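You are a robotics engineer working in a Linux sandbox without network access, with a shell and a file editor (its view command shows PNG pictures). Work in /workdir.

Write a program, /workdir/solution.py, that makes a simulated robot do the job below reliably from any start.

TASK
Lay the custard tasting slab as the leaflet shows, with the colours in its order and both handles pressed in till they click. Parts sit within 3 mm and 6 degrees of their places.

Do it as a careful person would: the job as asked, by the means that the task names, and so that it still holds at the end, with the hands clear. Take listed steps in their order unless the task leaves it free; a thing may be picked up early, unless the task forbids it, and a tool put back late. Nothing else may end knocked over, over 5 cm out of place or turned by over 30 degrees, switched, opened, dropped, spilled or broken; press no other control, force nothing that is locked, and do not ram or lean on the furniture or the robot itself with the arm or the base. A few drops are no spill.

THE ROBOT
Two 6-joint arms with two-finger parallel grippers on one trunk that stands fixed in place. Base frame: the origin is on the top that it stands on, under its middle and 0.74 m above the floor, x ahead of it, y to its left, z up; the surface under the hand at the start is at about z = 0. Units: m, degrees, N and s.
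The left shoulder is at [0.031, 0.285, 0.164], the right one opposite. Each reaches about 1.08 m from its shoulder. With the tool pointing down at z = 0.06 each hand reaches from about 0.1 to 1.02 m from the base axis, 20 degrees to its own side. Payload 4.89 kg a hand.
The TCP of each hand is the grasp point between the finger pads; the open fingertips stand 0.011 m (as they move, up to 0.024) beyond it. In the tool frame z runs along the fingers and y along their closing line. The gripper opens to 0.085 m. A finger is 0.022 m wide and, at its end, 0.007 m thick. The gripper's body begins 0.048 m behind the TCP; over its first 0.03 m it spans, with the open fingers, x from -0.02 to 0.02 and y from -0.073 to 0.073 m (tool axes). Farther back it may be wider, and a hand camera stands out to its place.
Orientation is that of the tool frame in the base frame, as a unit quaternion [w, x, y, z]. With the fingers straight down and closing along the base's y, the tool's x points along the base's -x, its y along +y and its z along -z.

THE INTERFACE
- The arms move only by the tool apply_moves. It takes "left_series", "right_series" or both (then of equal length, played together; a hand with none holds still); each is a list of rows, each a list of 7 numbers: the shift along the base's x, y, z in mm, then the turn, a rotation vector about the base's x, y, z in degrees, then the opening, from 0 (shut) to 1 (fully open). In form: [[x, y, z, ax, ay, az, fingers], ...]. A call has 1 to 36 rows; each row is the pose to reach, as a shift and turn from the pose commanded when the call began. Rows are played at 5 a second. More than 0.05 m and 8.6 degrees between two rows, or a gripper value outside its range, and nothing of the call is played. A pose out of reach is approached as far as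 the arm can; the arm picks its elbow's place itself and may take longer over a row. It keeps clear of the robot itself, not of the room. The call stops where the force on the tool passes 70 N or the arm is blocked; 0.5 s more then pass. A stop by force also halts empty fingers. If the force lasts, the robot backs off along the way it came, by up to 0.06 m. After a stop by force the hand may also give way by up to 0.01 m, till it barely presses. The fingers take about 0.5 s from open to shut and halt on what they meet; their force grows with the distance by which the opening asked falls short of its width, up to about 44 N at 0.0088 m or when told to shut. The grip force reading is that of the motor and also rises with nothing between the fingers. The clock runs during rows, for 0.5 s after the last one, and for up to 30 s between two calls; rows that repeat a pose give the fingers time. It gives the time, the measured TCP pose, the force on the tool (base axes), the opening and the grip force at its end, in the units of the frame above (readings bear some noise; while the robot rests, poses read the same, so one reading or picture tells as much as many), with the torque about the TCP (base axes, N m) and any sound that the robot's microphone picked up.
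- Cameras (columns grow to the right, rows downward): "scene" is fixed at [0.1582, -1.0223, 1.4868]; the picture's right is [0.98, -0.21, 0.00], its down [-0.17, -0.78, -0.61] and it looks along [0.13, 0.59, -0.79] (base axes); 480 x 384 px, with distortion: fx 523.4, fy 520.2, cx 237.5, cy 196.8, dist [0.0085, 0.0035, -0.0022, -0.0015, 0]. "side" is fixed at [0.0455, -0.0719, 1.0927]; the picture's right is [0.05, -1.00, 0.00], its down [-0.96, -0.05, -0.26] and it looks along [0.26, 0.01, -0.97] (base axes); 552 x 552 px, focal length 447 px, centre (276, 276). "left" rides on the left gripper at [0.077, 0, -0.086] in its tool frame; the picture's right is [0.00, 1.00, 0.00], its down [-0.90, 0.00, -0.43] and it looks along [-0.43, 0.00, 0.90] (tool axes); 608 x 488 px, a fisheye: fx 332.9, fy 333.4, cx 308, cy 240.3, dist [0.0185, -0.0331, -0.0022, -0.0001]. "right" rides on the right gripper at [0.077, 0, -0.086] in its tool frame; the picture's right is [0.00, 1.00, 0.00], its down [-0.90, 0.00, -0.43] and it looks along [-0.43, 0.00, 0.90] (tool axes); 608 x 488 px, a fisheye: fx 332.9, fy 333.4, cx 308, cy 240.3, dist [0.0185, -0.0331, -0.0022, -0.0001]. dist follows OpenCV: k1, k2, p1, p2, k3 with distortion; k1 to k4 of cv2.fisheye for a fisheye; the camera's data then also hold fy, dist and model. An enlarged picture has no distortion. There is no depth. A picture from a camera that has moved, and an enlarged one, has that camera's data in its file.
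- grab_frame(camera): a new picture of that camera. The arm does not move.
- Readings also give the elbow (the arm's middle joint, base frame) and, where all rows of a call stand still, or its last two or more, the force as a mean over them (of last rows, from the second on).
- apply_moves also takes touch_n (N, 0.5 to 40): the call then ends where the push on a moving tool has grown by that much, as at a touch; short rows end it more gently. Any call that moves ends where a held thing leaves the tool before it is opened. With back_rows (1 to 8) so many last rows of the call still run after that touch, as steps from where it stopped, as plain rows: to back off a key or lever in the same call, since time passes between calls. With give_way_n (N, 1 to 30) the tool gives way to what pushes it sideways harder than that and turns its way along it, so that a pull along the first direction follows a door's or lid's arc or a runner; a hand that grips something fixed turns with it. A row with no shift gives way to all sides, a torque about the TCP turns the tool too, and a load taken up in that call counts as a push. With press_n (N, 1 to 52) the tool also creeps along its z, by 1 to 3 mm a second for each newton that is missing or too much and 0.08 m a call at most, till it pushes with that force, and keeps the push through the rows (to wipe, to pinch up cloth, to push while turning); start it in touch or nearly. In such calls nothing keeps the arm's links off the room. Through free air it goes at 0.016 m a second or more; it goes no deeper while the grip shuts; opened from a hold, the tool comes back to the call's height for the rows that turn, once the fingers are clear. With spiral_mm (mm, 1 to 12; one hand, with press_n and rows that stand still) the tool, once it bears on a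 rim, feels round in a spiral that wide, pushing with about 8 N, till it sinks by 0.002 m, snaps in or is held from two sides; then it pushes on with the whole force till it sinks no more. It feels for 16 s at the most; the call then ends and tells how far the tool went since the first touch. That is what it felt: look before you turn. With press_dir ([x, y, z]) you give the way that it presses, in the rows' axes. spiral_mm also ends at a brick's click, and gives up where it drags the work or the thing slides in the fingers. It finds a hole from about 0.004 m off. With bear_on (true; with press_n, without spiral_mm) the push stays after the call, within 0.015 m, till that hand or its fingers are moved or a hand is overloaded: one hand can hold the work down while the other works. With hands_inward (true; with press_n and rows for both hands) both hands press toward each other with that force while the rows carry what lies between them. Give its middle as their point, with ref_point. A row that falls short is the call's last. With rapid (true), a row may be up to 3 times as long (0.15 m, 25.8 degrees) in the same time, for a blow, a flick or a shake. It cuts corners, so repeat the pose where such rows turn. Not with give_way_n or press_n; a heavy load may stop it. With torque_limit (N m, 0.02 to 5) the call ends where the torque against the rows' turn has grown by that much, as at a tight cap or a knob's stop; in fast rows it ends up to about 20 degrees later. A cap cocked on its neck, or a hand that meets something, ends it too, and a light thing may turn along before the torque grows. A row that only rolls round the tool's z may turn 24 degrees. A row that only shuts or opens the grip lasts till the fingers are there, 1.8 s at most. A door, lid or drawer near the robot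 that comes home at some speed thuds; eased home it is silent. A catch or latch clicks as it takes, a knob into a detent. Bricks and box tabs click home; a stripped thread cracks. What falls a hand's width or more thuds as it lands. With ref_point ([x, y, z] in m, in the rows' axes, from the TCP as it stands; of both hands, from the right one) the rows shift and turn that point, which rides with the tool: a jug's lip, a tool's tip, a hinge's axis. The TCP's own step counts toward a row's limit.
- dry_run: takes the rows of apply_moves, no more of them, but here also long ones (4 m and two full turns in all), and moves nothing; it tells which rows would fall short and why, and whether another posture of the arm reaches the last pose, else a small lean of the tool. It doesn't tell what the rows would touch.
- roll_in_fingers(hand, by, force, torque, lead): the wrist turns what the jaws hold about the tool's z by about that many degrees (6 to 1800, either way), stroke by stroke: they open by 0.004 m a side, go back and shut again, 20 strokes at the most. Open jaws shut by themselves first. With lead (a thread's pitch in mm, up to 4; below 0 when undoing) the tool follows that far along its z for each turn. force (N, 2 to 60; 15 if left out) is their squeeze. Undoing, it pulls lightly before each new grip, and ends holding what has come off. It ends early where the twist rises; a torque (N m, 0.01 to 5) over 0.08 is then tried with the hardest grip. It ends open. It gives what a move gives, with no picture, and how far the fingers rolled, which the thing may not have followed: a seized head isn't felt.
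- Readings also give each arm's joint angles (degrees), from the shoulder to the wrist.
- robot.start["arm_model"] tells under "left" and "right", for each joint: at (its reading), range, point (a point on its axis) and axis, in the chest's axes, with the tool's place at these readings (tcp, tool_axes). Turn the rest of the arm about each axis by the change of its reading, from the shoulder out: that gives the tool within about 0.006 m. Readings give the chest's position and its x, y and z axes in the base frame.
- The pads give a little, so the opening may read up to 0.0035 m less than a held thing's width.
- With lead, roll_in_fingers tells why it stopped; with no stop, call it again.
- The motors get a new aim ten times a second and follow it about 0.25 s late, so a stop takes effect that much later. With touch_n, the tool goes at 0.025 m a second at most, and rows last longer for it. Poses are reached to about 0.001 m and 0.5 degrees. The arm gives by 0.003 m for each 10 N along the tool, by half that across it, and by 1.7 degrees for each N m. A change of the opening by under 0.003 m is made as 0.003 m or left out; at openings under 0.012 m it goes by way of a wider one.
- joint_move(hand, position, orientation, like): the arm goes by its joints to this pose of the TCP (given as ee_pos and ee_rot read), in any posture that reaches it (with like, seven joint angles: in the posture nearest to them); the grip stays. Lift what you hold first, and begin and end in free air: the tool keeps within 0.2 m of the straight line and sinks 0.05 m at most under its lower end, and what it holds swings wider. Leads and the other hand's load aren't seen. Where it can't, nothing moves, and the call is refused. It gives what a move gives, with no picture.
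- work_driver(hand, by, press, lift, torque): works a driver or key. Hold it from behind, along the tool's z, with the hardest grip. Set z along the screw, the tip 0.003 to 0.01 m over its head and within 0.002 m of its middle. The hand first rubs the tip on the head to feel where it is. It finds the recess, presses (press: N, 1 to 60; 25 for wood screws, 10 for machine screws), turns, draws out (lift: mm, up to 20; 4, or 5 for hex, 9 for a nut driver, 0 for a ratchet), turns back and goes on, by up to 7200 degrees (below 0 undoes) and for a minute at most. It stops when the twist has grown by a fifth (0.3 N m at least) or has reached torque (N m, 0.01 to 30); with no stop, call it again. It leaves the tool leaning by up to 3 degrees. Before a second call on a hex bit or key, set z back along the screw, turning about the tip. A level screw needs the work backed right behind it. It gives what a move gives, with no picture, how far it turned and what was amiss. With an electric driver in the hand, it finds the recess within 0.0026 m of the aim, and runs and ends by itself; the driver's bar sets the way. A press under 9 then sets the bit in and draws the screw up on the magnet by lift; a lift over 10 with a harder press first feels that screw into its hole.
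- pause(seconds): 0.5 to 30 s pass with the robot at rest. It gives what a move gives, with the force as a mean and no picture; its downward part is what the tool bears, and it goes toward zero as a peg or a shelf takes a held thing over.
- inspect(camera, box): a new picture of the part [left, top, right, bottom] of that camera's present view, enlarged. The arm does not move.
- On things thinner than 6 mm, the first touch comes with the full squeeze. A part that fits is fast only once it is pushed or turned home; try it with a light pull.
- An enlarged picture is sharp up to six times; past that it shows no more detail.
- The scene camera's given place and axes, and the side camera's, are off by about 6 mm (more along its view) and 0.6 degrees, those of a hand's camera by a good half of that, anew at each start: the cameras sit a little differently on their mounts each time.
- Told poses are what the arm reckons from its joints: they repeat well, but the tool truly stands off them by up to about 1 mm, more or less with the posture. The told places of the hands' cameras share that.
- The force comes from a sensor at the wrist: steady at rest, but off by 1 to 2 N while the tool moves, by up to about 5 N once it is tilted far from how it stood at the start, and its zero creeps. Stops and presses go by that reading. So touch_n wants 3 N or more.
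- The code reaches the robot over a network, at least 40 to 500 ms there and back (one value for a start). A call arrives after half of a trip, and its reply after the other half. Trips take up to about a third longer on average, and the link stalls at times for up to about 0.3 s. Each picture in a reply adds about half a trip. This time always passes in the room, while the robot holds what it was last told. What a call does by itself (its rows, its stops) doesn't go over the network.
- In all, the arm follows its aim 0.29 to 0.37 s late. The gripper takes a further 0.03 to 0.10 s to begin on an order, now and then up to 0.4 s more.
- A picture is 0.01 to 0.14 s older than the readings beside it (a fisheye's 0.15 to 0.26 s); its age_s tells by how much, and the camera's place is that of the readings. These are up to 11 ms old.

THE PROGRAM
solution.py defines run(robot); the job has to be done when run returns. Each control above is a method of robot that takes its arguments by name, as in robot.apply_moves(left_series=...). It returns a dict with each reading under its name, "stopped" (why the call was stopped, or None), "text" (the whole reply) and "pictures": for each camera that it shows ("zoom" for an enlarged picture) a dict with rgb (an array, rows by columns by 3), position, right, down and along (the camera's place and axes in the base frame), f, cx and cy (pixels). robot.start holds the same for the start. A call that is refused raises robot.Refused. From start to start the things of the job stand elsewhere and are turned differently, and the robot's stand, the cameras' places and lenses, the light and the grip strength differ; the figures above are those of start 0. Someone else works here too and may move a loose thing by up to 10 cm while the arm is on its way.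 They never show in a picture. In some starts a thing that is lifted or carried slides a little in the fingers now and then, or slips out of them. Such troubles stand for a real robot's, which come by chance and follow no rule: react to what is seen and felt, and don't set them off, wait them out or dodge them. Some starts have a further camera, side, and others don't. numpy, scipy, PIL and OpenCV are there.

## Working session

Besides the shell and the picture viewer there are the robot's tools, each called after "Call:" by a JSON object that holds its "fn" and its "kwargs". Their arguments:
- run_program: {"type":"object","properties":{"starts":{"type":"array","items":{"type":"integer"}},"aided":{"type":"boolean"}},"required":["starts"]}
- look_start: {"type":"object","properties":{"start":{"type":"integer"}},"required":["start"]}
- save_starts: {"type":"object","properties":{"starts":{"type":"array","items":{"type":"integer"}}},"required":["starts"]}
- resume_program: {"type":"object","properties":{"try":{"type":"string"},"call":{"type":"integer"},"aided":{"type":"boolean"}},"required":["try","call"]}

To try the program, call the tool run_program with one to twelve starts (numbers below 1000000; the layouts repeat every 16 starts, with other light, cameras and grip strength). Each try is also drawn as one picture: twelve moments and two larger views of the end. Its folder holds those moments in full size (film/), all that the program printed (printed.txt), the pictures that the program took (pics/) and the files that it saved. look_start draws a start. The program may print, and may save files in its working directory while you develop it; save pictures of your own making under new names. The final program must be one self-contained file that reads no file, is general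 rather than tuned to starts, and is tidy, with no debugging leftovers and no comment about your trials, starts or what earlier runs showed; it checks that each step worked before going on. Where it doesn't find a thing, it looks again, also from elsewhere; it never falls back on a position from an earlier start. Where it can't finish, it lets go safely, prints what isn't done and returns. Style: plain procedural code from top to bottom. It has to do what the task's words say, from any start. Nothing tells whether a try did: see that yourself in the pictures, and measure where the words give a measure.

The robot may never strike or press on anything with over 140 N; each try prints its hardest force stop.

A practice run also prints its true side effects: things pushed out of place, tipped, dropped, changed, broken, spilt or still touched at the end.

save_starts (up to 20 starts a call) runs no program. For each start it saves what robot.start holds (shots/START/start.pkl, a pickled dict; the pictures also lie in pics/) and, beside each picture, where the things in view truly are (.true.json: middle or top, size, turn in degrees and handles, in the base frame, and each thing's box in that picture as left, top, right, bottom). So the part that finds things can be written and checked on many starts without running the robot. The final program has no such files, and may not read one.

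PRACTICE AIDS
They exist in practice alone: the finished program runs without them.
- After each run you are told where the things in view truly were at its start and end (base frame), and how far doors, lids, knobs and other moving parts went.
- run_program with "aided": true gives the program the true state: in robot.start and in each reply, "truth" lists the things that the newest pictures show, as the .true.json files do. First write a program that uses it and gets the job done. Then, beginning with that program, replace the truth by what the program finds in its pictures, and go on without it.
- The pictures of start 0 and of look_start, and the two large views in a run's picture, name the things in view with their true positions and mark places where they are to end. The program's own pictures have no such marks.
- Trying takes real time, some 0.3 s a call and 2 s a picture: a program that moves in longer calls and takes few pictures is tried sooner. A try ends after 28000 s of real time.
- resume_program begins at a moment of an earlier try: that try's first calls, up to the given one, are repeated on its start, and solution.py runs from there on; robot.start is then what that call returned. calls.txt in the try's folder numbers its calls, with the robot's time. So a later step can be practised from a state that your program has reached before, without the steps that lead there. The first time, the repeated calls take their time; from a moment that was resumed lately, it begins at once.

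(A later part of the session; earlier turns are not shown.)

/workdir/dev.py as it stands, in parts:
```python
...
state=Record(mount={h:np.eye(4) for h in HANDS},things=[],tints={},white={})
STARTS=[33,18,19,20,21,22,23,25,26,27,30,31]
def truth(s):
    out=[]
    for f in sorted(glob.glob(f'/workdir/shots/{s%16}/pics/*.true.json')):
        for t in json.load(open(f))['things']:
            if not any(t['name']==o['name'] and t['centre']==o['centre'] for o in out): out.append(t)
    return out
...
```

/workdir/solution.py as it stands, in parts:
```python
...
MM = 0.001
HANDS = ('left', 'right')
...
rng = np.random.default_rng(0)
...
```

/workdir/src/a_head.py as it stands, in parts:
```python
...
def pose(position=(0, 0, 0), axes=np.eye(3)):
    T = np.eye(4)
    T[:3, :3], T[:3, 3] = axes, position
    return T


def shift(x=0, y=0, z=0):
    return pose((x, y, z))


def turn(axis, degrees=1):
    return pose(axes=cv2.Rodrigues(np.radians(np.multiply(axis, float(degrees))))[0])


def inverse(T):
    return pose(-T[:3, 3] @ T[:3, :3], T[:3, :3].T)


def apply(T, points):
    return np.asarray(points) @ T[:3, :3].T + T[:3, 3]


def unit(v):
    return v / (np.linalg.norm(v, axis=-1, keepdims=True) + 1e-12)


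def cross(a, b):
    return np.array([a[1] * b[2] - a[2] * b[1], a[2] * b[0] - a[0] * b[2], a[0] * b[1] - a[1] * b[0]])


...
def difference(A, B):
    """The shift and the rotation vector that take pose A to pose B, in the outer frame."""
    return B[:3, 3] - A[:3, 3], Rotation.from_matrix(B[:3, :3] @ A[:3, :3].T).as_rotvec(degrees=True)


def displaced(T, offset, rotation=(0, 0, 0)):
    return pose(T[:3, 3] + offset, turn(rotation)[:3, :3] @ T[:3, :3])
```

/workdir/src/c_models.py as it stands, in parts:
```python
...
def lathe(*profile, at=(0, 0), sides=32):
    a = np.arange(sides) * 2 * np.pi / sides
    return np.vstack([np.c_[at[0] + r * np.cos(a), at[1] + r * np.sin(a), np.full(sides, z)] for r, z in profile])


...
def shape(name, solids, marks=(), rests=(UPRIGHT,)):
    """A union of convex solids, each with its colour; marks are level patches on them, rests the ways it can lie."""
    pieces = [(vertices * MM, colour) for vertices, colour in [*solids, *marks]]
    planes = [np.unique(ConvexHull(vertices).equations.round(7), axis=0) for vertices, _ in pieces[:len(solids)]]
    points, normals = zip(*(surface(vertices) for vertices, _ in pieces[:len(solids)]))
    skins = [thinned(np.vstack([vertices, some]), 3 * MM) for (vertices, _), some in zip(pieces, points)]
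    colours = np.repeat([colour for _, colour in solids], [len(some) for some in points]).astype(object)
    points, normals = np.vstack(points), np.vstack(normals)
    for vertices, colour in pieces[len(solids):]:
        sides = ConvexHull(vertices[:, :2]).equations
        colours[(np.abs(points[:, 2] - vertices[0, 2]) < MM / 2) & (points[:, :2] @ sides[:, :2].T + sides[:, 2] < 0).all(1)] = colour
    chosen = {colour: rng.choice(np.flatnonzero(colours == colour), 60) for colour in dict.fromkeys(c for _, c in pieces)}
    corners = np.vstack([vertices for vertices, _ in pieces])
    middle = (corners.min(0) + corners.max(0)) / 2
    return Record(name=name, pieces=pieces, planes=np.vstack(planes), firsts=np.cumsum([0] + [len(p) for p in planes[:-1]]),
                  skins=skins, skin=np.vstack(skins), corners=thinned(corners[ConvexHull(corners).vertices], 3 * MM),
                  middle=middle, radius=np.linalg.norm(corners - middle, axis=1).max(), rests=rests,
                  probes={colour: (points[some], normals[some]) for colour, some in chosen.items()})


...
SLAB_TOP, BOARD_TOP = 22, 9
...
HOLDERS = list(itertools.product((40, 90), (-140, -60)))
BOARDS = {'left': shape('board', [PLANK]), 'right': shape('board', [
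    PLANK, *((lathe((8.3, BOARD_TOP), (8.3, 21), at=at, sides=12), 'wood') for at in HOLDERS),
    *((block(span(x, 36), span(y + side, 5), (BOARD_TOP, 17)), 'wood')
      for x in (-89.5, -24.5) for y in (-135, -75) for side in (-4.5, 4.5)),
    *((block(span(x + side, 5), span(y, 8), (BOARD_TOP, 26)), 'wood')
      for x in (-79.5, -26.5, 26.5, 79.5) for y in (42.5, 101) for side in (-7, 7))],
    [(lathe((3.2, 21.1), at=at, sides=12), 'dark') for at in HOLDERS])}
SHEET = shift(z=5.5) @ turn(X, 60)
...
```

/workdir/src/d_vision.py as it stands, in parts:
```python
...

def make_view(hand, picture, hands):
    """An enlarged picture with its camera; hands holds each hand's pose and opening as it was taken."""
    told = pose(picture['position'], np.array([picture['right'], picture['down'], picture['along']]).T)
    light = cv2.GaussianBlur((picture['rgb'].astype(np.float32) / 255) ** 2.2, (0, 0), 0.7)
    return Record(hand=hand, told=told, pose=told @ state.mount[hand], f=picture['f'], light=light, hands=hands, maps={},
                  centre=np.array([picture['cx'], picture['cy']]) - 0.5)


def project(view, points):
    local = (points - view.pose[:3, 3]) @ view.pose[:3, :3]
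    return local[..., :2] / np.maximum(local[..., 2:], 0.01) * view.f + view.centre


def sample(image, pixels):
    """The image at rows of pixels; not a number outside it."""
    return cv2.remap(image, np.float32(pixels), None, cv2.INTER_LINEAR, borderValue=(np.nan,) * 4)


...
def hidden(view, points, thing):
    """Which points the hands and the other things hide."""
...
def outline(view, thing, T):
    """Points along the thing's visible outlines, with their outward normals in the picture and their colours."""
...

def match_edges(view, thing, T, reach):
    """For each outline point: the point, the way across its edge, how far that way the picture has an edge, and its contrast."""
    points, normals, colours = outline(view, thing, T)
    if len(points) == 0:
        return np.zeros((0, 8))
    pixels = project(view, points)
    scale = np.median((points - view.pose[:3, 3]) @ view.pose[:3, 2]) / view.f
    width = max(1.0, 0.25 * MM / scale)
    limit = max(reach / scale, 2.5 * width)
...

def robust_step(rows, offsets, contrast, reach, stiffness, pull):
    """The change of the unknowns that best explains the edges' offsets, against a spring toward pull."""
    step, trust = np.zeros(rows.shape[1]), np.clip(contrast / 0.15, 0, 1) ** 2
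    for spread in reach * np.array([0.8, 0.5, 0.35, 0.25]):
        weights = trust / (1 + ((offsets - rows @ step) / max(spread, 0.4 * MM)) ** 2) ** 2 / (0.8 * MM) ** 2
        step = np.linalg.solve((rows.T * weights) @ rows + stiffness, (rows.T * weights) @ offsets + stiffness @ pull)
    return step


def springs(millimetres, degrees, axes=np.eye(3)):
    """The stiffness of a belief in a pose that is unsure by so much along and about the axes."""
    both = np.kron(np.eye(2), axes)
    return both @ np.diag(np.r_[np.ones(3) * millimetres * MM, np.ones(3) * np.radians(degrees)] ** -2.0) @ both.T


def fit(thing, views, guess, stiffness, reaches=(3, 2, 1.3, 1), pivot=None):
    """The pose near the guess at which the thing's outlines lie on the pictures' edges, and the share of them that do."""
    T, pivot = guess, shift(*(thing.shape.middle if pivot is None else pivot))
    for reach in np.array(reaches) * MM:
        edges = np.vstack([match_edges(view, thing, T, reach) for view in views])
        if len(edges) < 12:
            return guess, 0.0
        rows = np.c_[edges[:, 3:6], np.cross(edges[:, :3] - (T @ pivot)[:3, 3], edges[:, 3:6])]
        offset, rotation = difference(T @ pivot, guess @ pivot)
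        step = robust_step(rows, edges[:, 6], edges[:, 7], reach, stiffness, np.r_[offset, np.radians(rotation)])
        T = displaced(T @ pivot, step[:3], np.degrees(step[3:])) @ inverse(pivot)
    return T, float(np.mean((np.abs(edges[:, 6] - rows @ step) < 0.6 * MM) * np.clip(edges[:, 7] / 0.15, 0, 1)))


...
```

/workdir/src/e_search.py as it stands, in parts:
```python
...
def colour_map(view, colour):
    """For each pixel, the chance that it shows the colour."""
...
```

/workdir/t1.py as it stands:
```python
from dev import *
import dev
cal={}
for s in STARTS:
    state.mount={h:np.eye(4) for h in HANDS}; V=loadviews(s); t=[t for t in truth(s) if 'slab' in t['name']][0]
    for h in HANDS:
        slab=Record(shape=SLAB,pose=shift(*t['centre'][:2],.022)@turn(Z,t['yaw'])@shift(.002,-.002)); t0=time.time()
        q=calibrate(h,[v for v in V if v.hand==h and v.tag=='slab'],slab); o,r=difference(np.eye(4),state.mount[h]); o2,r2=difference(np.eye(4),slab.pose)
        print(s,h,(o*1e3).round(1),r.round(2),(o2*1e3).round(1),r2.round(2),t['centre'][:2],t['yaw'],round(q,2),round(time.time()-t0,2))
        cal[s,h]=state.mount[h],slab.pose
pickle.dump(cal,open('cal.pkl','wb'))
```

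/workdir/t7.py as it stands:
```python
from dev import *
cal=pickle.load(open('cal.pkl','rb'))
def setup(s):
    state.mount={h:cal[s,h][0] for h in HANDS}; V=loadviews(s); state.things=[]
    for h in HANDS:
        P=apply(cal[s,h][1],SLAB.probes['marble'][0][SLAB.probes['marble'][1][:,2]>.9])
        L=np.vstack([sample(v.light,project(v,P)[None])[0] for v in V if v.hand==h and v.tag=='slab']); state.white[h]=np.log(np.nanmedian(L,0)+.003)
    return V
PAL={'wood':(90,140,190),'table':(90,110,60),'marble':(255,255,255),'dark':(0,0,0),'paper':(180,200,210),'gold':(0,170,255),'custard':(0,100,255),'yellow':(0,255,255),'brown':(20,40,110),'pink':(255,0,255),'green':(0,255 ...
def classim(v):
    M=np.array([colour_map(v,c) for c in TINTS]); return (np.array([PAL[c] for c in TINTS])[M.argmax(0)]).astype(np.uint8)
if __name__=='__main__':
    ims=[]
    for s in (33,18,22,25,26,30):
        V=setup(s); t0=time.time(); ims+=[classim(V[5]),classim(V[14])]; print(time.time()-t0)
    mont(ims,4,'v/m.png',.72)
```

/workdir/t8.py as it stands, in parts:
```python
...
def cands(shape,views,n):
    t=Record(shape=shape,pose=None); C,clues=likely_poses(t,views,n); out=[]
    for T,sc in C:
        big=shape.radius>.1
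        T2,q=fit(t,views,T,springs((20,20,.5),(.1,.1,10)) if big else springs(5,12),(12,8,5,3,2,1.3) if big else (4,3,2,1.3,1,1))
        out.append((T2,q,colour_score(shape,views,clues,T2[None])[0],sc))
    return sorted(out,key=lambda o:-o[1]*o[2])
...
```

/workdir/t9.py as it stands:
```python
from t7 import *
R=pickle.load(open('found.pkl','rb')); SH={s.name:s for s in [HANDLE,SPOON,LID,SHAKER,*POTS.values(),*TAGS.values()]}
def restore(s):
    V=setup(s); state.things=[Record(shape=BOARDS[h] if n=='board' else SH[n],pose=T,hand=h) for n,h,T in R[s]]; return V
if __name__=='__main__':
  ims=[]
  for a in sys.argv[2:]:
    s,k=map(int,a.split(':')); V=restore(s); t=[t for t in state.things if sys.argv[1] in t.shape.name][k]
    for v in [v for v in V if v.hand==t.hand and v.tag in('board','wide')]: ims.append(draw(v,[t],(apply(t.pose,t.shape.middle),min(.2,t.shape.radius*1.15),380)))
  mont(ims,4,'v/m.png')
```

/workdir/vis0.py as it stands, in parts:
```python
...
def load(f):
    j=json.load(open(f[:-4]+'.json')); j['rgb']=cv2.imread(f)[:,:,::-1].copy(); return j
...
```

View /workdir/v/m.png

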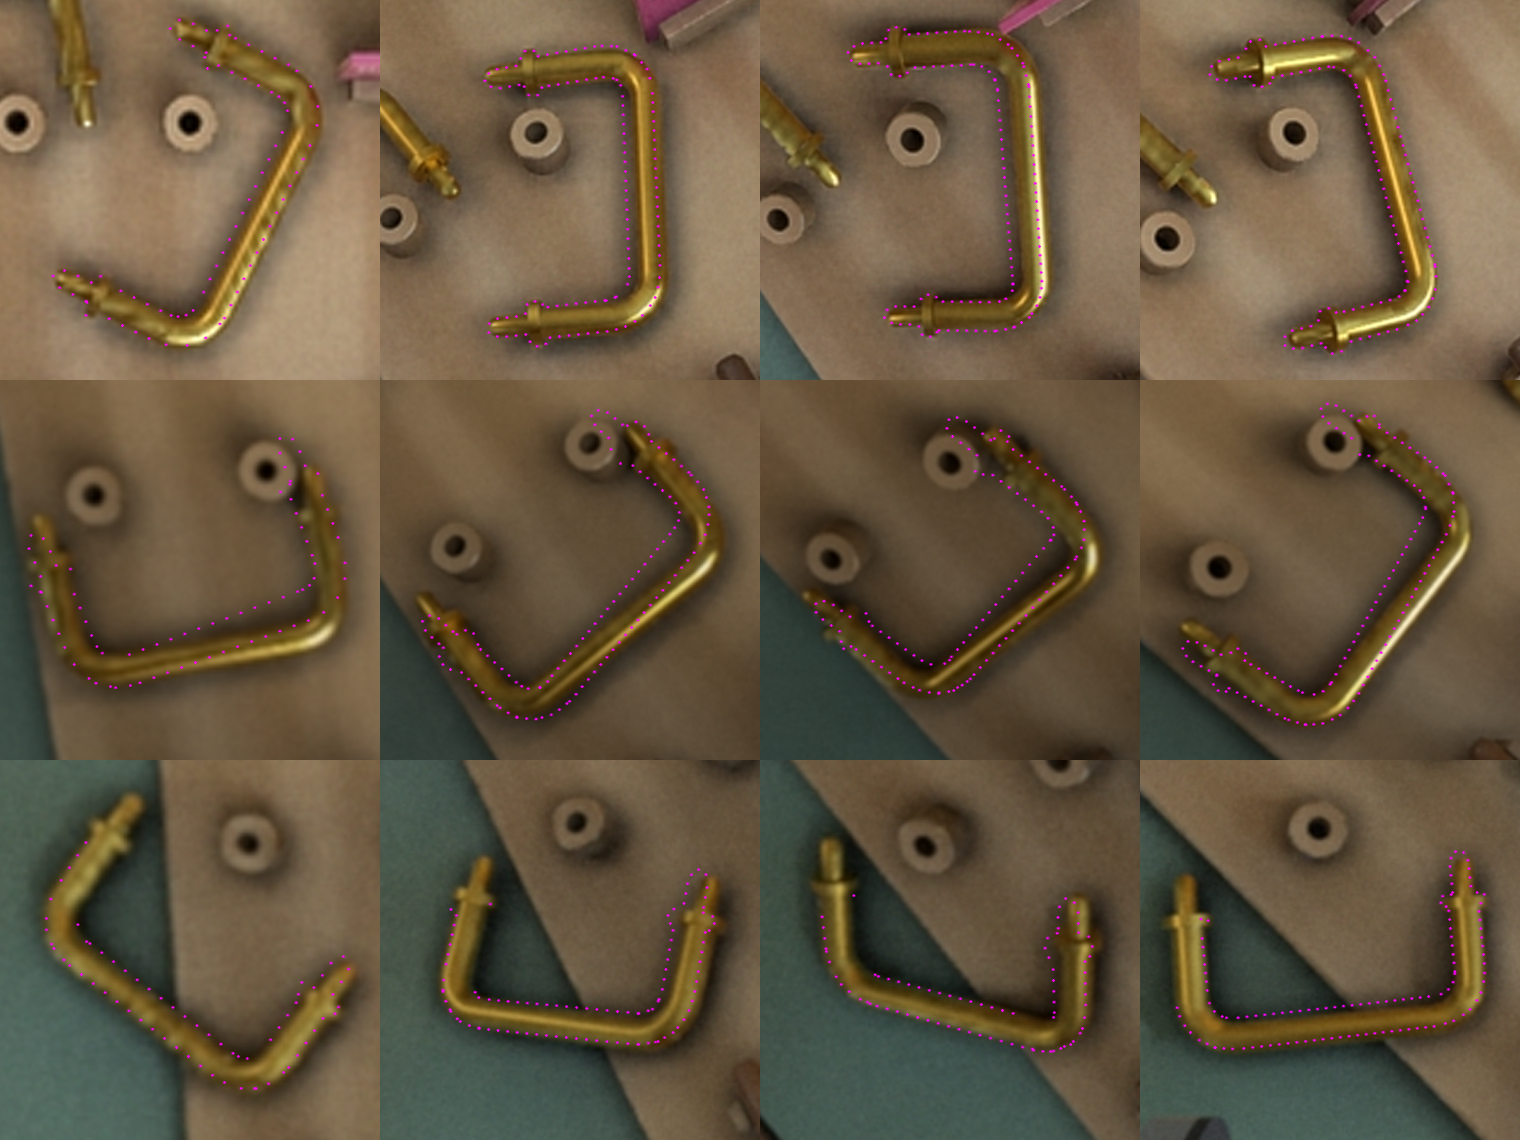

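```bash
cd /workdir && python - <<'EOF'
s=open('src/d_vision.py').read()
a=s.index("def match_edges"); b=s.index("def robust_step")
s=s[:a]+'''def edge_profiles(view, thing, T, reach):
    """Lines across the thing's outlines: their points, directions and steps, and along each the marks of an edge."""
    points, normals, colours = outline(view, thing, T)
    pixels = project(view, points)
    inside = ((pixels > 3) & (pixels < np.array(view.light.shape[1::-1]) - 4)).all(1)
    if not inside.any():
        return None
    points, normals, colours, pixels = points[inside], normals[inside], colours[inside], pixels[inside]
    scale = (points - view.pose[:3, 3]) @ view.pose[:3, 2] / view.f
    step = np.maximum(max(reach / STEPS, MM / 8) / scale, 0.5)[:, None, None]
    lines = pixels[:, None] + np.arange(-STEPS - 6, STEPS + 7)[:, None] * step * normals[:, None]
    along = normals[:, None, ::-1] * (1, -1) * 1.5
    light = sum(sample(view.light, lines + k * along, cv2.BORDER_REPLICATE) for k in (-1, 0, 1)) / 3
    rise = light[:, 8:-4] - light[:, 4:-8]
    change = rise / (cv2.blur(light, (13, 1))[:, 6:-6] + 0.01)
    shade = change.mean(2)
    contrast = np.sqrt(shade ** 2 + 6 * ((change - shade[..., None]) ** 2).sum(2))
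    score = contrast / (contrast + 0.3) * ((colours != 'dark')[:, None] | (shade > 0))
    for colour in set(colours) & set(TINTS) - {'dark', 'marble', 'paper'}:
        chance = cv2.blur(sample(colour_map(view, colour), lines[colours == colour], cv2.BORDER_REPLICATE), (5, 1))
        drop = np.clip(chance[:, 2:-10] - chance[:, 10:-2], -0.2, 0.5)
        score[colours == colour] *= 0.8 + 0.4 * drop if colour in ('steel', 'glass') else 0.35 + 1.3 * drop
    across = np.c_[normals, -(normals * (pixels - view.centre)).sum(1) / view.f] @ view.pose[:3, :3].T
    return points, across, step.ravel() * scale, score, np.linalg.norm(rise, axis=2)


def all_profiles(views, thing, T, reach):
    found = [profiles for profiles in (edge_profiles(view, thing, T, reach) for view in views) if profiles]
    return [np.concatenate(column) for column in zip(*found)] if sum(len(f[0]) for f in found) >= 12 else None


def nearest_edges(steps, score, rise, reach):
    """For each line, the offset of its likeliest edge and that edge's score."""
    places, row = np.arange(-STEPS, STEPS + 1), np.arange(len(score))
    best = np.argmax(score * np.exp(-0.7 * (places / np.maximum(reach / steps, 4)[:, None]) ** 2), axis=1).clip(4, 2 * STEPS - 4)
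    steepest = np.argmax(rise[row[:, None], best[:, None] + np.arange(-3, 4)], axis=1) - 3
    sharp = np.abs(steepest) < 3
    before, top, after = (np.where(sharp, rise[row, best + steepest + k], score[row, best + k]) for k in (-1, 0, 1))
    between = np.clip((before - after) / (before - 2 * top + after - 1e-9), -1, 1) / 2
    return (places[best] + steepest * sharp + between) * steps, score[row, best]


def boldest_step(rows, steps, score, reach, stiffness, pull):
    """The change of pose that puts the most edge under the outlines, found by narrowing random trials."""
    mean, spread = np.zeros(6), np.linalg.inv(stiffness + rows.T @ rows / len(rows) * 12 / reach ** 2)
    padded, row = np.pad(score, ((0, 0), (1, 1))), np.arange(len(rows))
    for _ in range(10):
        trials = np.vstack([mean, np.zeros(6), rng.multivariate_normal(mean, spread, 200, method='eigh')])
        places = np.clip(trials @ rows.T / steps + STEPS + 1.5, 0, 2 * STEPS + 2).astype(int)
        merit = padded[row, places].mean(1) - 0.004 * ((trials - pull) @ stiffness * (trials - pull)).sum(1)
        best = trials[np.argsort(-merit)[:16]]
        mean, spread = best.mean(0), 0.3 * spread + 0.7 * np.cov(best.T)
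    return best[0]


'''+s[b:]
s=s.replace("def robust_step(rows, offsets, contrast,","def robust_step(rows, offsets, score,").replace("np.clip(contrast / 0.15, 0, 1) ** 2","np.clip(score / 0.3, 0, 1) ** 2")
a=s.index("def fit("); 
s=s[:a]+'''def fit(thing, views, guess, stiffness, reaches=(6, 3), pivot=None):
    """The pose near the guess at which the thing's outlines lie on the pictures' edges, and the share of them that do."""
    T, pivot = guess, shift(*(thing.shape.middle if pivot is None else pivot))
    for turn_number, reach in enumerate(np.array([*reaches, 1.5, 1]) * MM):
        profiles = all_profiles(views, thing, T, reach)
        if profiles is None:
            return guess, 0.0
        points, across, steps, score, rise = profiles
        rows = np.c_[across, np.cross(points - (T @ pivot)[:3, 3], across)]
        offset, rotation = difference(T @ pivot, guess @ pivot)
        pull = np.r_[offset, np.radians(rotation)]
        if turn_number < len(reaches):
            step = boldest_step(rows, steps, score, reach, stiffness, pull)
        else:
            offsets, score = nearest_edges(steps, score, rise, reach)
            step = robust_step(rows, offsets, score, reach, stiffness, pull)
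        T = displaced(T @ pivot, step[:3], np.degrees(step[3:])) @ inverse(pivot)
    return T, float(np.mean((np.abs(offsets - rows @ step) < np.maximum(0.6 * MM, 2.5 * steps)) * np.clip(score / 0.3, 0, 1)))


def calibrate(hand, views, slab):
    """Fits the camera's place on the hand and the slab's pose together; gives the share of outlines that agree."""
    stiffness = np.zeros((12, 12))
    stiffness[:6, :6], stiffness[6:, 6:] = springs((50, 50, 0.5), (0.1, 0.1, 20)), springs(5, 0.6)
    for reach in np.array([8, 5, 3, 2, 1.3, 1]) * MM:
        found = []
        for view in views:
            profiles = all_profiles([view], slab, slab.pose, 1.5 * reach)
            if profiles is None:
                return 0.0
            (points, across), axes = profiles[:2], view.pose[:3, :3]
            found.append(np.c_[across, np.cross(points - slab.pose[:3, 3], across), -across @ axes,
                               -np.cross(points - view.pose[:3, 3], across) @ axes, np.transpose(nearest_edges(*profiles[2:], reach))])
        found = np.vstack(found)
        offset, rotation = difference(state.mount[hand], np.eye(4))
        pull = np.r_[0, 0, SLAB_TOP * MM - slab.pose[2, 3], cross(slab.pose[:3, 2], Z), offset, np.radians(rotation)]
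        step = robust_step(found[:, :12], found[:, 12], found[:, 13], reach, stiffness, pull)
        slab.pose = displaced(slab.pose, step[:3], np.degrees(step[3:6]))
        state.mount[hand] = state.mount[hand] @ displaced(np.eye(4), step[6:9], np.degrees(step[9:]))
        for view in views:
            view.pose = view.told @ state.mount[hand]
    return float(np.mean(np.abs(found[:, 12]) < 0.6 * MM))
'''
s=s.replace('''def sample(image, pixels):
    """The image at rows of pixels; not a number outside it."""
    return cv2.remap(image, np.float32(pixels), None, cv2.INTER_LINEAR, borderValue=(np.nan,) * 4)''','''def sample(image, pixels, border=cv2.BORDER_CONSTANT):
    """The image at rows of pixels; not a number outside it."""
    return cv2.remap(image, np.float32(pixels), None, cv2.INTER_LINEAR, borderMode=border, borderValue=(np.nan,) * 4)''')
s=s.replace("def make_view(","STEPS = 20\n\n\ndef make_view(")
open('src/d_vision.py','w').write(s)
s=open('src/c_models.py').read()
s=s.replace("sides=12), 'wood') for at","sides=12), 'fixture') for at").replace("(BOARD_TOP, 17)), 'wood')","(BOARD_TOP, 17)), 'fixture')").replace("(BOARD_TOP, 26)), 'wood')","(BOARD_TOP, 26)), 'fixture')")
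s=s.replace("(-89.5, -24.5)","(-90, -25)").replace("""(-7, 7))],
    [(lathe((3.2, 21.1), at=at, sides=12), 'dark') for at in HOLDERS])}""","""(-7, 7))])}""")
s=s.replace("""    chosen = {colour: rng.choice(np.flatnonzero(colours == colour), 60) for colour in dict.fromkeys(c for _, c in pieces)}
""","""    chosen = {colour: rng.choice(np.flatnonzero(colours == colour), 60 + int(np.sum(colours == colour) / 500))
              for colour in dict.fromkeys(c for _, c in pieces if c != 'fixture')}
""")
open('src/c_models.py','w').write(s)
s=open('t8.py').read()
s=s.replace("(12,8,5,3,2,1.3) if big else (4,3,2,1.3,1,1)","(24,8) if big else (8,3)")
open('t8.py','w').write(s)
s=open('t1.py').read()
s=s.replace("cal={}","cal={}; state.white={h:np.zeros(3) for h in HANDS}")
open('t1.py','w').write(s)
EOF
python t1.py | cut -c1-150 | head -6; python t8.py
```

```text
33 left [-1.1  4.2 -1.9] [-0.06 -0.53 -0.25] [361.4  62.5  23. ] [  0.05   0.07 -88.69] [0.361, 0.062] -89.0 1.0 0.13
33 right [-1.   0.   2.1] [0.1  0.34 0.22] [361.1  62.6  22.2] [  0.02   0.07 -88.84] [0.361, 0.062] -89.0 1.0 0.14
18 left [-1.8  2.1  0.1] [-0.24  0.03 -0.31] [369.9  55.   22.6] [ -0.    -0.11 -89.1 ] [0.37, 0.055] -90.0 0.98 0.14
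18 right [ 0.7  2.9 -2.5] [-0.41  0.09 -0.4 ] [369.6  55.1  22. ] [  0.03  -0.03 -89.09] [0.37, 0.055] -90.0 0.97 0.16
19 left [-0.1 -3.5 -2.5] [ 0.01 -0.29  0.31] [403.2  58.7  22.4] [ -0.02  -0.03 -89.93] [0.403, 0.058] -90.0 0.96 0.13
19 right [-0.3 -0.1 -2.1] [-0.    0.16 -0.04] [402.5  59.1  22.3] [ -0.04   0.04 -89.68] [0.403, 0.058] -90.0 0.96 0.14
33 9s  bod[70/66|61/64] hae[95/87 94/77|61/58] spn[88/68 87/68 86/69 30/60|32/55] yeg[81/59|] brg[22/82|20/82] pig[87/69|56/49] grg[82/68|09/80] bod[93/59|30/58] yet[92/70|] brt[79/58|67/44] pit[89/74|48/36] grt[93/63|14/61] shr[78/25|58/27] lid[98/69 95/70 96/67 97/61|]
18 9s  bod[86/75|53/64] hae[95/87 95/87|62/65] spn[32/72 30/71 27/70 24/70|] yeg[94/66|] brg[27/84|26/84] pig[92/70|68/55] grg[95/78|53/41] bod[88/64|51/59] yet[92/72|] brt[84/59|37/44] pit[93/74|49/49] grt[96/72|52/52] shr[80/24|51/26] lid[98/71 96/69 96/66 94/65|]
19 10s  bod[85/79|44/70] hae[95/83 93/79|66/64] spn[92/62 91/60 41/54 34/55|20/58] yeg[95/70|53/47] brg[21/77|17/77] pig[94/69|] grg[91/86|48/59] bod[91/66|39/58] yet[98/73|] brt[88/67|71/43] pit[92/76|52/44] grt[95/68|54/49] shr[89/57|68/54] lid[97/69 96/66 93/61 96/45|]
20 10s  bod[84/76|57/67] hae[95/81 95/78|55/54] spn[92/71 91/71 27/59 25/59|26/53] yeg[94/72|41/53] brg[33/74|18/75] pig[97/71|64/63] grg[69/82|] bod[91/65|29/57] yet[98/68|] brt[89/70|47/43] pit[90/78|50/37] grt[94/67|47/53] shr[41/33|36/28] lid[99/74 100/71 94/63|]
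21 9s  bod[86/79|44/69] hae[95/81 96/80|68/55] spn[91/70 89/71 89/61 30/56|23/58] yeg[97/68|] brg[45/78|27/79] pig[96/67|64/56] grg[93/84|] bod[94/63|56/54] yet[96/68|50/37] brt[86/70|70/42] pit[93/75|51/39] grt[93/67|54/48] shr[31/30|24/24] lid[99/68 92/63 95/59 97/47|56/52]
22 9s  bod[85/77|44/72] hae[95/80 92/70|54/50] spn[94/68 93/67 94/66 29/64|15/64] yeg[92/82|41/30] brg[42/63|23/72] pig[89/81|61/62] grg[99/73|47/41] bod[90/67|46/57] yet[97/68|18/47] brt[89/71|74/45] pit[92/74|56/45] grt[94/69|] shr[75/39|68/35] lid[97/68 97/67 93/65 92/49|]
23 8s  bod[86/78|44/72] hae[98/85 95/86|59/56] spn[90/72 89/73 87/73 19/69|18/71] yeg[95/70|57/50] brg[36/72|19/73] pig[92/70|64/55] grg[91/84|] bod[91/64|54/59] yet[96/74|48/38] brt[86/66|77/42] pit[91/71|51/35] grt[93/65|50/30] shr[81/45|47/32] lid[96/69 97/67 93/65 94/64|]
25 7s  bod[84/75|48/64] hae[94/81 89/82|59/62] spn[15/74 14/75 14/74 13/76|] yeg[95/78|] brg[36/77|14/85] pig[98/72|] grg[98/72|58/46] bod[89/55|59/58] yet[94/77|] brt[85/71|55/56] pit[92/78|43/51] grt[95/69|] shr[95/66|] lid[99/67 99/67 95/63 91/60|]
26 8s  bod[67/75|58/69] hae[95/85 87/63|55/58] spn[29/63 29/64 29/59 19/65|17/64] yeg[96/79|67/63] brg[48/68|32/73] pig[91/70|59/50] grg[94/85|] bod[40/51|29/52] yet[94/71|] brt[86/78|70/45] pit[88/76|] grt[94/71|] shr[41/42|39/36] lid[98/58 95/58 93/51 90/45|]
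27 8s  bod[83/76|47/64] hae[93/87 94/85|54/56] spn[89/73 90/72 87/65 25/69|24/68] yeg[90/71|51/55] brg[29/78|26/79] pig[91/73|47/27] grg[84/88|54/62] bod[88/67|62/64] yet[91/66|] brt[71/61|74/40] pit[90/75|53/44] grt[94/70|17/48] shr[58/64|55/56] lid[93/72 98/66 95/66 93/62|]
30 8s  bod[82/67|63/63] hae[94/85 95/83|53/54] spn[87/72 84/72 85/71 15/68|] yeg[90/71|65/55] brg[32/63|27/72] pig[95/70|64/58] grg[89/89|14/52] bod[89/63|59/56] yet[97/78|] brt[84/62|68/44] pit[90/76|45/47] grt[93/68|09/49] shr[98/28|90/24] lid[97/66 98/65 97/62 95/61|]
31 8s  bod[82/77|41/72] hae[96/85 90/79|] spn[18/68 15/70 13/71 10/69|] yeg[92/67|] brg[13/84|12/84] pig[94/70|65/55] grg[96/83|49/45] bod[93/64|28/58] yet[92/76|] brt[86/72|69/38] pit[91/73|] grt[94/71|48/42] shr[49/30|00/27] lid[98/72 97/70 98/64 92/66|]
```

```bash
cd /workdir && cat > t10.py <<'EOF'
from t9 import *
from t3 import guess
D={}; GT={}
for s in STARTS:
    V=restore(s); TR=truth(s); st=[t for t in TR if 'slab' in t['name']][0]
    state.things=[t for t in state.things if t.shape not in (SPOON,TAGS['brown'])]
    bd=state.things[0]; W=[v for v in V if v.hand=='right' and v.tag in('board','wide')]
    for sh,T in [(SPOON,bd.pose@shift(x*MM,.083,.0237)@turn(X,-90)) for x in (-79.5,-26.5,26.5,79.5)]+[(TAGS['brown'],bd.pose@shift(-.09,-.135,.009))]:
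        t=Record(shape=sh,pose=T,hand='right'); t.pose,q=fit(t,W,T,springs(3,4),(5,3)); state.things.append(t)
        print('%d:%.2f'%(s,q),(apply(inverse(bd.pose),apply(t.pose,sh.middle))*1e3).round(1),end=' ') if s in (33,18,25,26) else 0
    GT[s]=[(t.shape.name,t.hand,t.pose) for t in state.things]
    for t in state.things:
        for v in V:
            if v.hand!=t.hand or v.tag not in('board','wide'): continue
            if t.shape.name=='board':
                P=apply(t.pose,np.c_[rng.uniform(-.11,.11,3000),rng.uniform(-.15,.15,3000),np.full(3000,.0091)]); ok=np.ones(3000,bool)
                for d in ((0,0,0),(.002,0,0),(-.002,0,0),(0,.002,0),(0,-.002,0)): ok&=~hidden(v,P+d,t)
                groups={'wood':P[ok]}
                P=apply(t.pose,np.c_[rng.choice([-1,1],500)*rng.uniform(.12,.16,500),rng.uniform(-.15,.15,500),np.zeros(500)]); P=P[np.abs(P[:,1]-.05)>.22]; P=P[np.abs(P[:,1]-.05)<.54]
                groups['table']=P[~hidden(v,P,None)] if len(P) else P
            else:
                if t.shape is SHAKER and s in (20,21,26,31,27): continue
                groups={}
                for c,(P,N) in t.shape.probes.items():
                    P=apply(t.pose,P); f=((N@t.pose[:3,:3].T)*unit(v.pose[:3,3]-P)).sum(1); ok=(f>.25)&(rng.uniform(0,1,len(f))<f*1.3)&~hidden(v,P,t)&(P[:,2]>.018); groups[c+'_'+t.shape.name.split()[-1]]=P[ok]
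            for c,P in groups.items():
                if len(P):
                    L=sample(v.light,project(v,P)[None])[0]; L=L[np.isfinite(L).all(1)]; D.setdefault(c,[]).append(np.log(L+.003)-state.white[v.hand])
pickle.dump({c:np.vstack(d) for c,d in D.items()},open('col2.pkl','wb')); pickle.dump(GT,open('gt.pkl','wb'))
EOF
python t10.py; cat > t11.py <<'EOF'
import pickle,numpy as np,cv2
D=pickle.load(open('col2.pkl','rb'))
def feat(L): return np.c_[(L[:,0]-L[:,2])/2,(L[:,0]+L[:,2])/2-L[:,1],L[:,1]]
np.set_printoptions(suppress=True)
for c,L in sorted(D.items()):
    F=feat(L); print('%-14s %6d'%(c,len(F)),np.median(F,0).round(2),((np.percentile(F,84,0)-np.percentile(F,16,0))/2).round(2),np.percentile(F,[3,97],0).T.round(2).tolist())
ims=[]
for a,b,ra,rb in ((0,1,(-1.5,2),(-1.3,1.5)),(2,1,(-4,1),(-1.3,1.5)),(2,0,(-4,1),(-1.5,2))):
    im=np.full((560,560,3),255,np.uint8)
    for c,col,n in (('wood',(150,190,220),60000),('table',(150,180,120),5000),('brown_spoon',(0,0,200),3000),('brown_tag',(0,0,0),1500),('blue_shaker',(255,0,0),1500),('gold_handle',(0,200,255),1500),('pink_tag',(255,0,255),500),('green_tag',(0,200,0),500)):
        F=feat(D[c]); F=F[np.random.permutation(len(F))[:n]]; u=((F[:,a]-ra[0])/(ra[1]-ra[0])*560).astype(int).clip(0,559); v=(560-(F[:,b]-rb[0])/(rb[1]-rb[0])*560).astype(int).clip(0,559); im[v,u]=col
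    ims.append(im)
cv2.imwrite('v/m.png',np.hstack(ims))
EOF
echo; python t11.py
```

```text
33:0.42 [-80.2  81.1  21.4] 33:0.47 [-26.8  86.1  24.9] 33:0.33 [25.4 83.8 25.1] 33:0.37 [79.2 84.8 22.8] 33:0.41 [ -89.1 -135.    27.8] 18:0.88 [-80.   85.3  23.7] 18:0.82 [-26.9  85.3  24.2] 18:0.80 [26.4 84.9 24.7] 18:0.80 [79.3 84.6 24.7] 18:0.89 [ -89.8 -134.8   28.6] 25:0.91 [-80.2  84.7  24.3] 25:0.84 [-27.3  84.6  24.1] 25:0.76 [25.8 84.4 24.4] 25:0.79 [78.8 83.8 24.6] 25:0.90 [ -89.8 -135.3   28.2] 26:0.36 [-80.4  82.7  21.4] 26:0.31 [-31.7  82.7  24.6] 26:0.34 [28.1 83.3 23.7] 26:0.38 [77.6 86.1 25.2] 26:0.37 [ -91.4 -132.6   26.2] 
blue_shaker       305 [-0.47  0.06 -1.75] [0.38 0.13 0.92] [[-0.82, 0.57], [-0.3, 0.2], [-2.62, 0.24]]
brown_pot         237 [ 0.75  0.01 -2.36] [0.14 0.09 0.37] [[0.32, 0.97], [-0.13, 0.17], [-3.04, -1.48]]
brown_spoon      4239 [ 0.66 -0.01 -1.92] [0.21 0.11 0.61] [[0.21, 0.99], [-0.19, 0.19], [-2.89, -0.29]]
brown_tag         402 [ 0.57  0.04 -1.94] [0.28 0.08 0.9 ] [[0.14, 1.05], [-0.19, 0.16], [-3.45, -0.45]]
custard_pot     12056 [ 1.27 -0.51 -1.27] [0.27 0.19 0.75] [[0.68, 1.7], [-0.81, 0.3], [-3.12, -0.31]]
glass_lid        5057 [ 0.04 -0.06 -0.47] [0.23 0.09 0.81] [[-0.17, 1.44], [-0.72, 0.02], [-1.96, 1.23]]
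gold_handle       838 [ 1.25 -0.65 -1.3 ] [0.26 0.12 0.71] [[0.67, 1.69], [-0.85, -0.31], [-2.32, 0.23]]
gold_lid         3154 [ 1.03 -0.58 -1.22] [0.51 0.29 0.82] [[0.08, 1.73], [-0.88, -0.02], [-2.41, 0.45]]
green_pot         397 [ 0.54 -0.86 -0.88] [0.13 0.16 0.56] [[0.23, 0.84], [-1.04, -0.49], [-1.88, -0.04]]
green_tag         305 [ 0.54 -1.01 -0.76] [0.12 0.15 0.57] [[0.29, 0.69], [-1.19, -0.69], [-1.97, 0.2]]
pink_pot          312 [ 0.57  0.92 -1.9 ] [0.11 0.23 0.68] [[0.23, 0.72], [0.5, 1.23], [-2.93, -0.24]]
pink_tag          265 [ 0.49  1.04 -1.53] [0.11 0.31 0.63] [[0.18, 0.64], [0.45, 1.37], [-2.74, -0.4]]
steel_shaker      238 [-0.01 -0.04 -0.35] [0.16 0.06 0.75] [[-0.71, 0.54], [-0.29, 0.1], [-2.0, 0.73]]
steel_spoon      5041 [ 0.02  0.03 -0.57] [0.26 0.07 0.82] [[-0.27, 0.73], [-0.21, 0.11], [-2.24, 0.76]]
table           24806 [-0.06 -0.36 -0.89] [0.07 0.03 0.35] [[-0.17, 0.21], [-0.41, -0.24], [-1.85, -0.3]]
wood           208488 [ 0.54 -0.12 -0.82] [0.1  0.04 0.46] [[0.34, 0.75], [-0.19, -0.02], [-2.11, -0.13]]
yellow_pot        302 [ 0.92 -0.56 -0.41] [0.15 0.1  0.76] [[0.46, 1.22], [-0.7, -0.27], [-1.68, 0.59]]
yellow_tag        225 [ 0.94 -0.62 -0.44] [0.12 0.1  0.6 ] [[0.71, 1.09], [-0.74, -0.36], [-1.73, 0.62]]
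```

View /workdir/v/m.png

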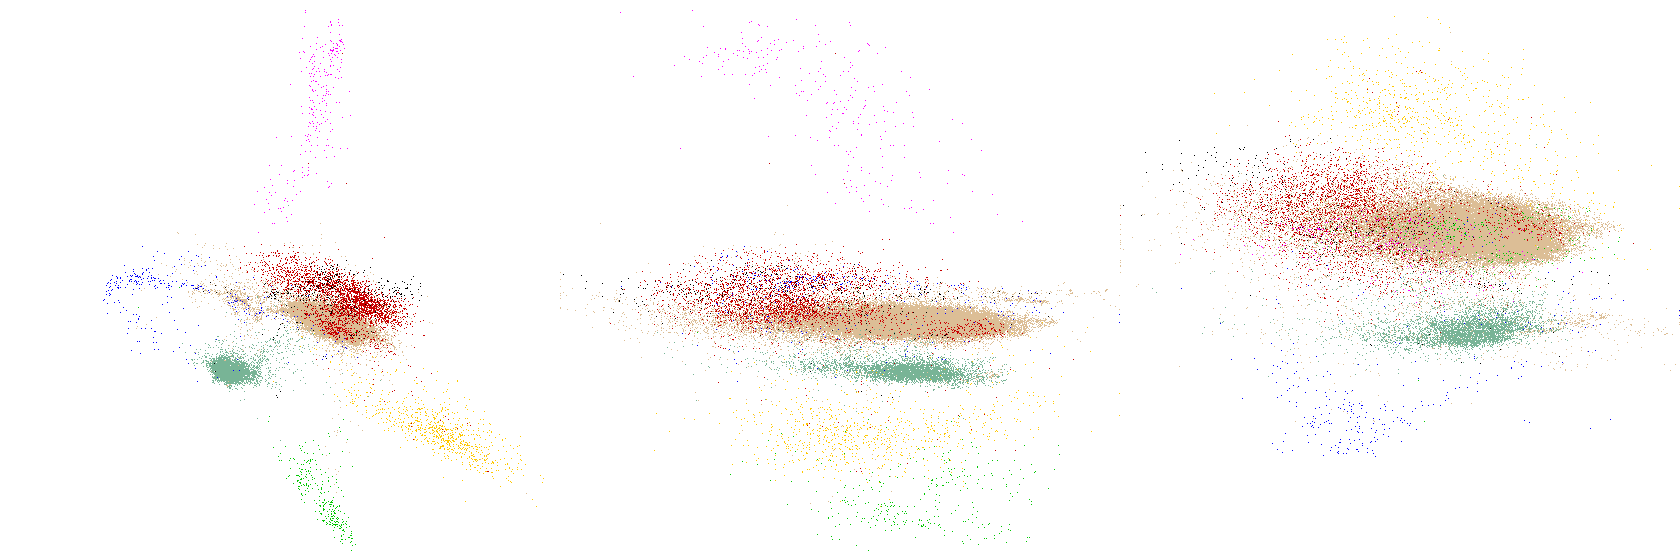

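```bash
cd /workdir && sed -i 's/^for s in STARTS:$/for s in [x for x in STARTS if x not in (33,26)]:/' t10.py && python t10.py >/dev/null; sed -i 's|(L\[:,0\]+L\[:,2\])/2-L\[:,1\]|.64*L[:,0]+.36*L[:,2]-L[:,1]|' t11.py; python t11.py; python - <<'EOF'
import pickle,numpy as np
from t7 import *
D=pickle.load(open('col.pkl','rb'))
def feat(L): return np.c_[(L[:,0]-L[:,2])/2,.64*L[:,0]+.36*L[:,2]-L[:,1],L[:,1]]
for c in ('marble','dark','paper','table','table2'):
    F=np.vstack([feat(np.log(d[c]+.003)-np.log(np.median(d['marble'],0)+.003)) for d in D.values() if c in d and len(d[c])]); print('%-14s %6d'%(c,len(F)),np.median(F,0).round(2),((np.percentile(F,84,0)-np.percentile(F,16,0))/2).round(2),np.percentile(F,[3,97],0).T.round(2).tolist())
EOF
```

```text
blue_shaker       308 [-0.48 -0.06 -1.74] [0.38 0.12 0.92] [[-0.83, 0.59], [-0.39, 0.12], [-2.6, 0.23]]
brown_pot         189 [ 0.74  0.22 -2.33] [0.14 0.08 0.33] [[0.3, 0.95], [0.09, 0.36], [-3.01, -1.39]]
brown_spoon      3572 [ 0.68  0.2  -1.99] [0.23 0.06 0.5 ] [[0.19, 0.98], [0.09, 0.31], [-2.92, -0.99]]
brown_tag         348 [ 0.57  0.21 -2.06] [0.27 0.1  0.87] [[0.19, 1.05], [0.02, 0.37], [-3.45, -0.5]]
custard_pot     10040 [ 1.28 -0.16 -1.25] [0.27 0.16 0.74] [[0.69, 1.71], [-0.5, 0.55], [-3.07, -0.29]]
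glass_lid        4269 [ 0.04 -0.05 -0.49] [0.23 0.07 0.77] [[-0.16, 1.46], [-0.36, 0.02], [-1.91, 1.26]]
gold_handle       676 [ 1.25 -0.32 -1.27] [0.26 0.07 0.75] [[0.69, 1.67], [-0.42, -0.09], [-2.33, 0.23]]
gold_lid         2589 [ 1.05 -0.28 -1.19] [0.51 0.17 0.83] [[0.1, 1.73], [-0.43, 0.07], [-2.26, 0.49]]
green_pot         342 [ 0.56 -0.71 -0.82] [0.13 0.15 0.51] [[0.22, 0.83], [-0.87, -0.33], [-1.87, -0.04]]
green_tag         248 [ 0.54 -0.87 -0.79] [0.11 0.11 0.47] [[0.3, 0.65], [-1.0, -0.6], [-1.73, 0.14]]
pink_pot          268 [ 0.58  1.09 -1.94] [0.1  0.23 0.61] [[0.24, 0.71], [0.61, 1.35], [-2.75, -0.22]]
pink_tag          227 [ 0.48  1.17 -1.56] [0.11 0.34 0.67] [[0.18, 0.63], [0.46, 1.51], [-2.76, -0.39]]
steel_shaker      227 [-0.   -0.03 -0.35] [0.17 0.05 0.69] [[-0.6, 0.56], [-0.27, 0.03], [-1.74, 0.74]]
steel_spoon      4228 [-0.01  0.03 -0.47] [0.14 0.04 0.78] [[-0.28, 0.33], [-0.04, 0.13], [-1.85, 0.83]]
table           21584 [-0.07 -0.37 -0.9 ] [0.07 0.03 0.35] [[-0.17, 0.17], [-0.43, -0.23], [-1.84, -0.33]]
wood           175359 [ 0.54  0.04 -0.81] [0.09 0.03 0.45] [[0.38, 0.73], [-0.01, 0.11], [-2.06, -0.14]]
yellow_pot        251 [ 0.93 -0.3  -0.39] [0.14 0.07 0.73] [[0.44, 1.24], [-0.4, -0.13], [-1.68, 0.59]]
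yellow_tag        189 [ 0.95 -0.35 -0.44] [0.11 0.08 0.52] [[0.73, 1.07], [-0.44, -0.1], [-1.91, 0.48]]
marble          18828 [-0. -0.  0.] [0.03 0.01 0.22] [[-0.08, 0.07], [-0.02, 0.02], [-0.46, 0.34]]
dark             9597 [ 0.23  0.1  -2.39] [0.04 0.02 0.17] [[0.13, 0.32], [0.06, 0.14], [-2.77, -2.09]]
paper            3600 [ 0.2  -0.01 -0.79] [0.11 0.03 0.62] [[0.05, 0.65], [-0.11, 0.18], [-2.6, -0.02]]
table           14229 [-0.1  -0.41 -0.39] [0.06 0.03 0.32] [[-0.19, -0.0], [-0.46, -0.35], [-0.92, 0.04]]
table2          12399 [-0.02 -0.37 -1.15] [0.33 0.29 0.65] [[-0.21, 0.78], [-0.42, 0.22], [-3.26, -0.55]]
```

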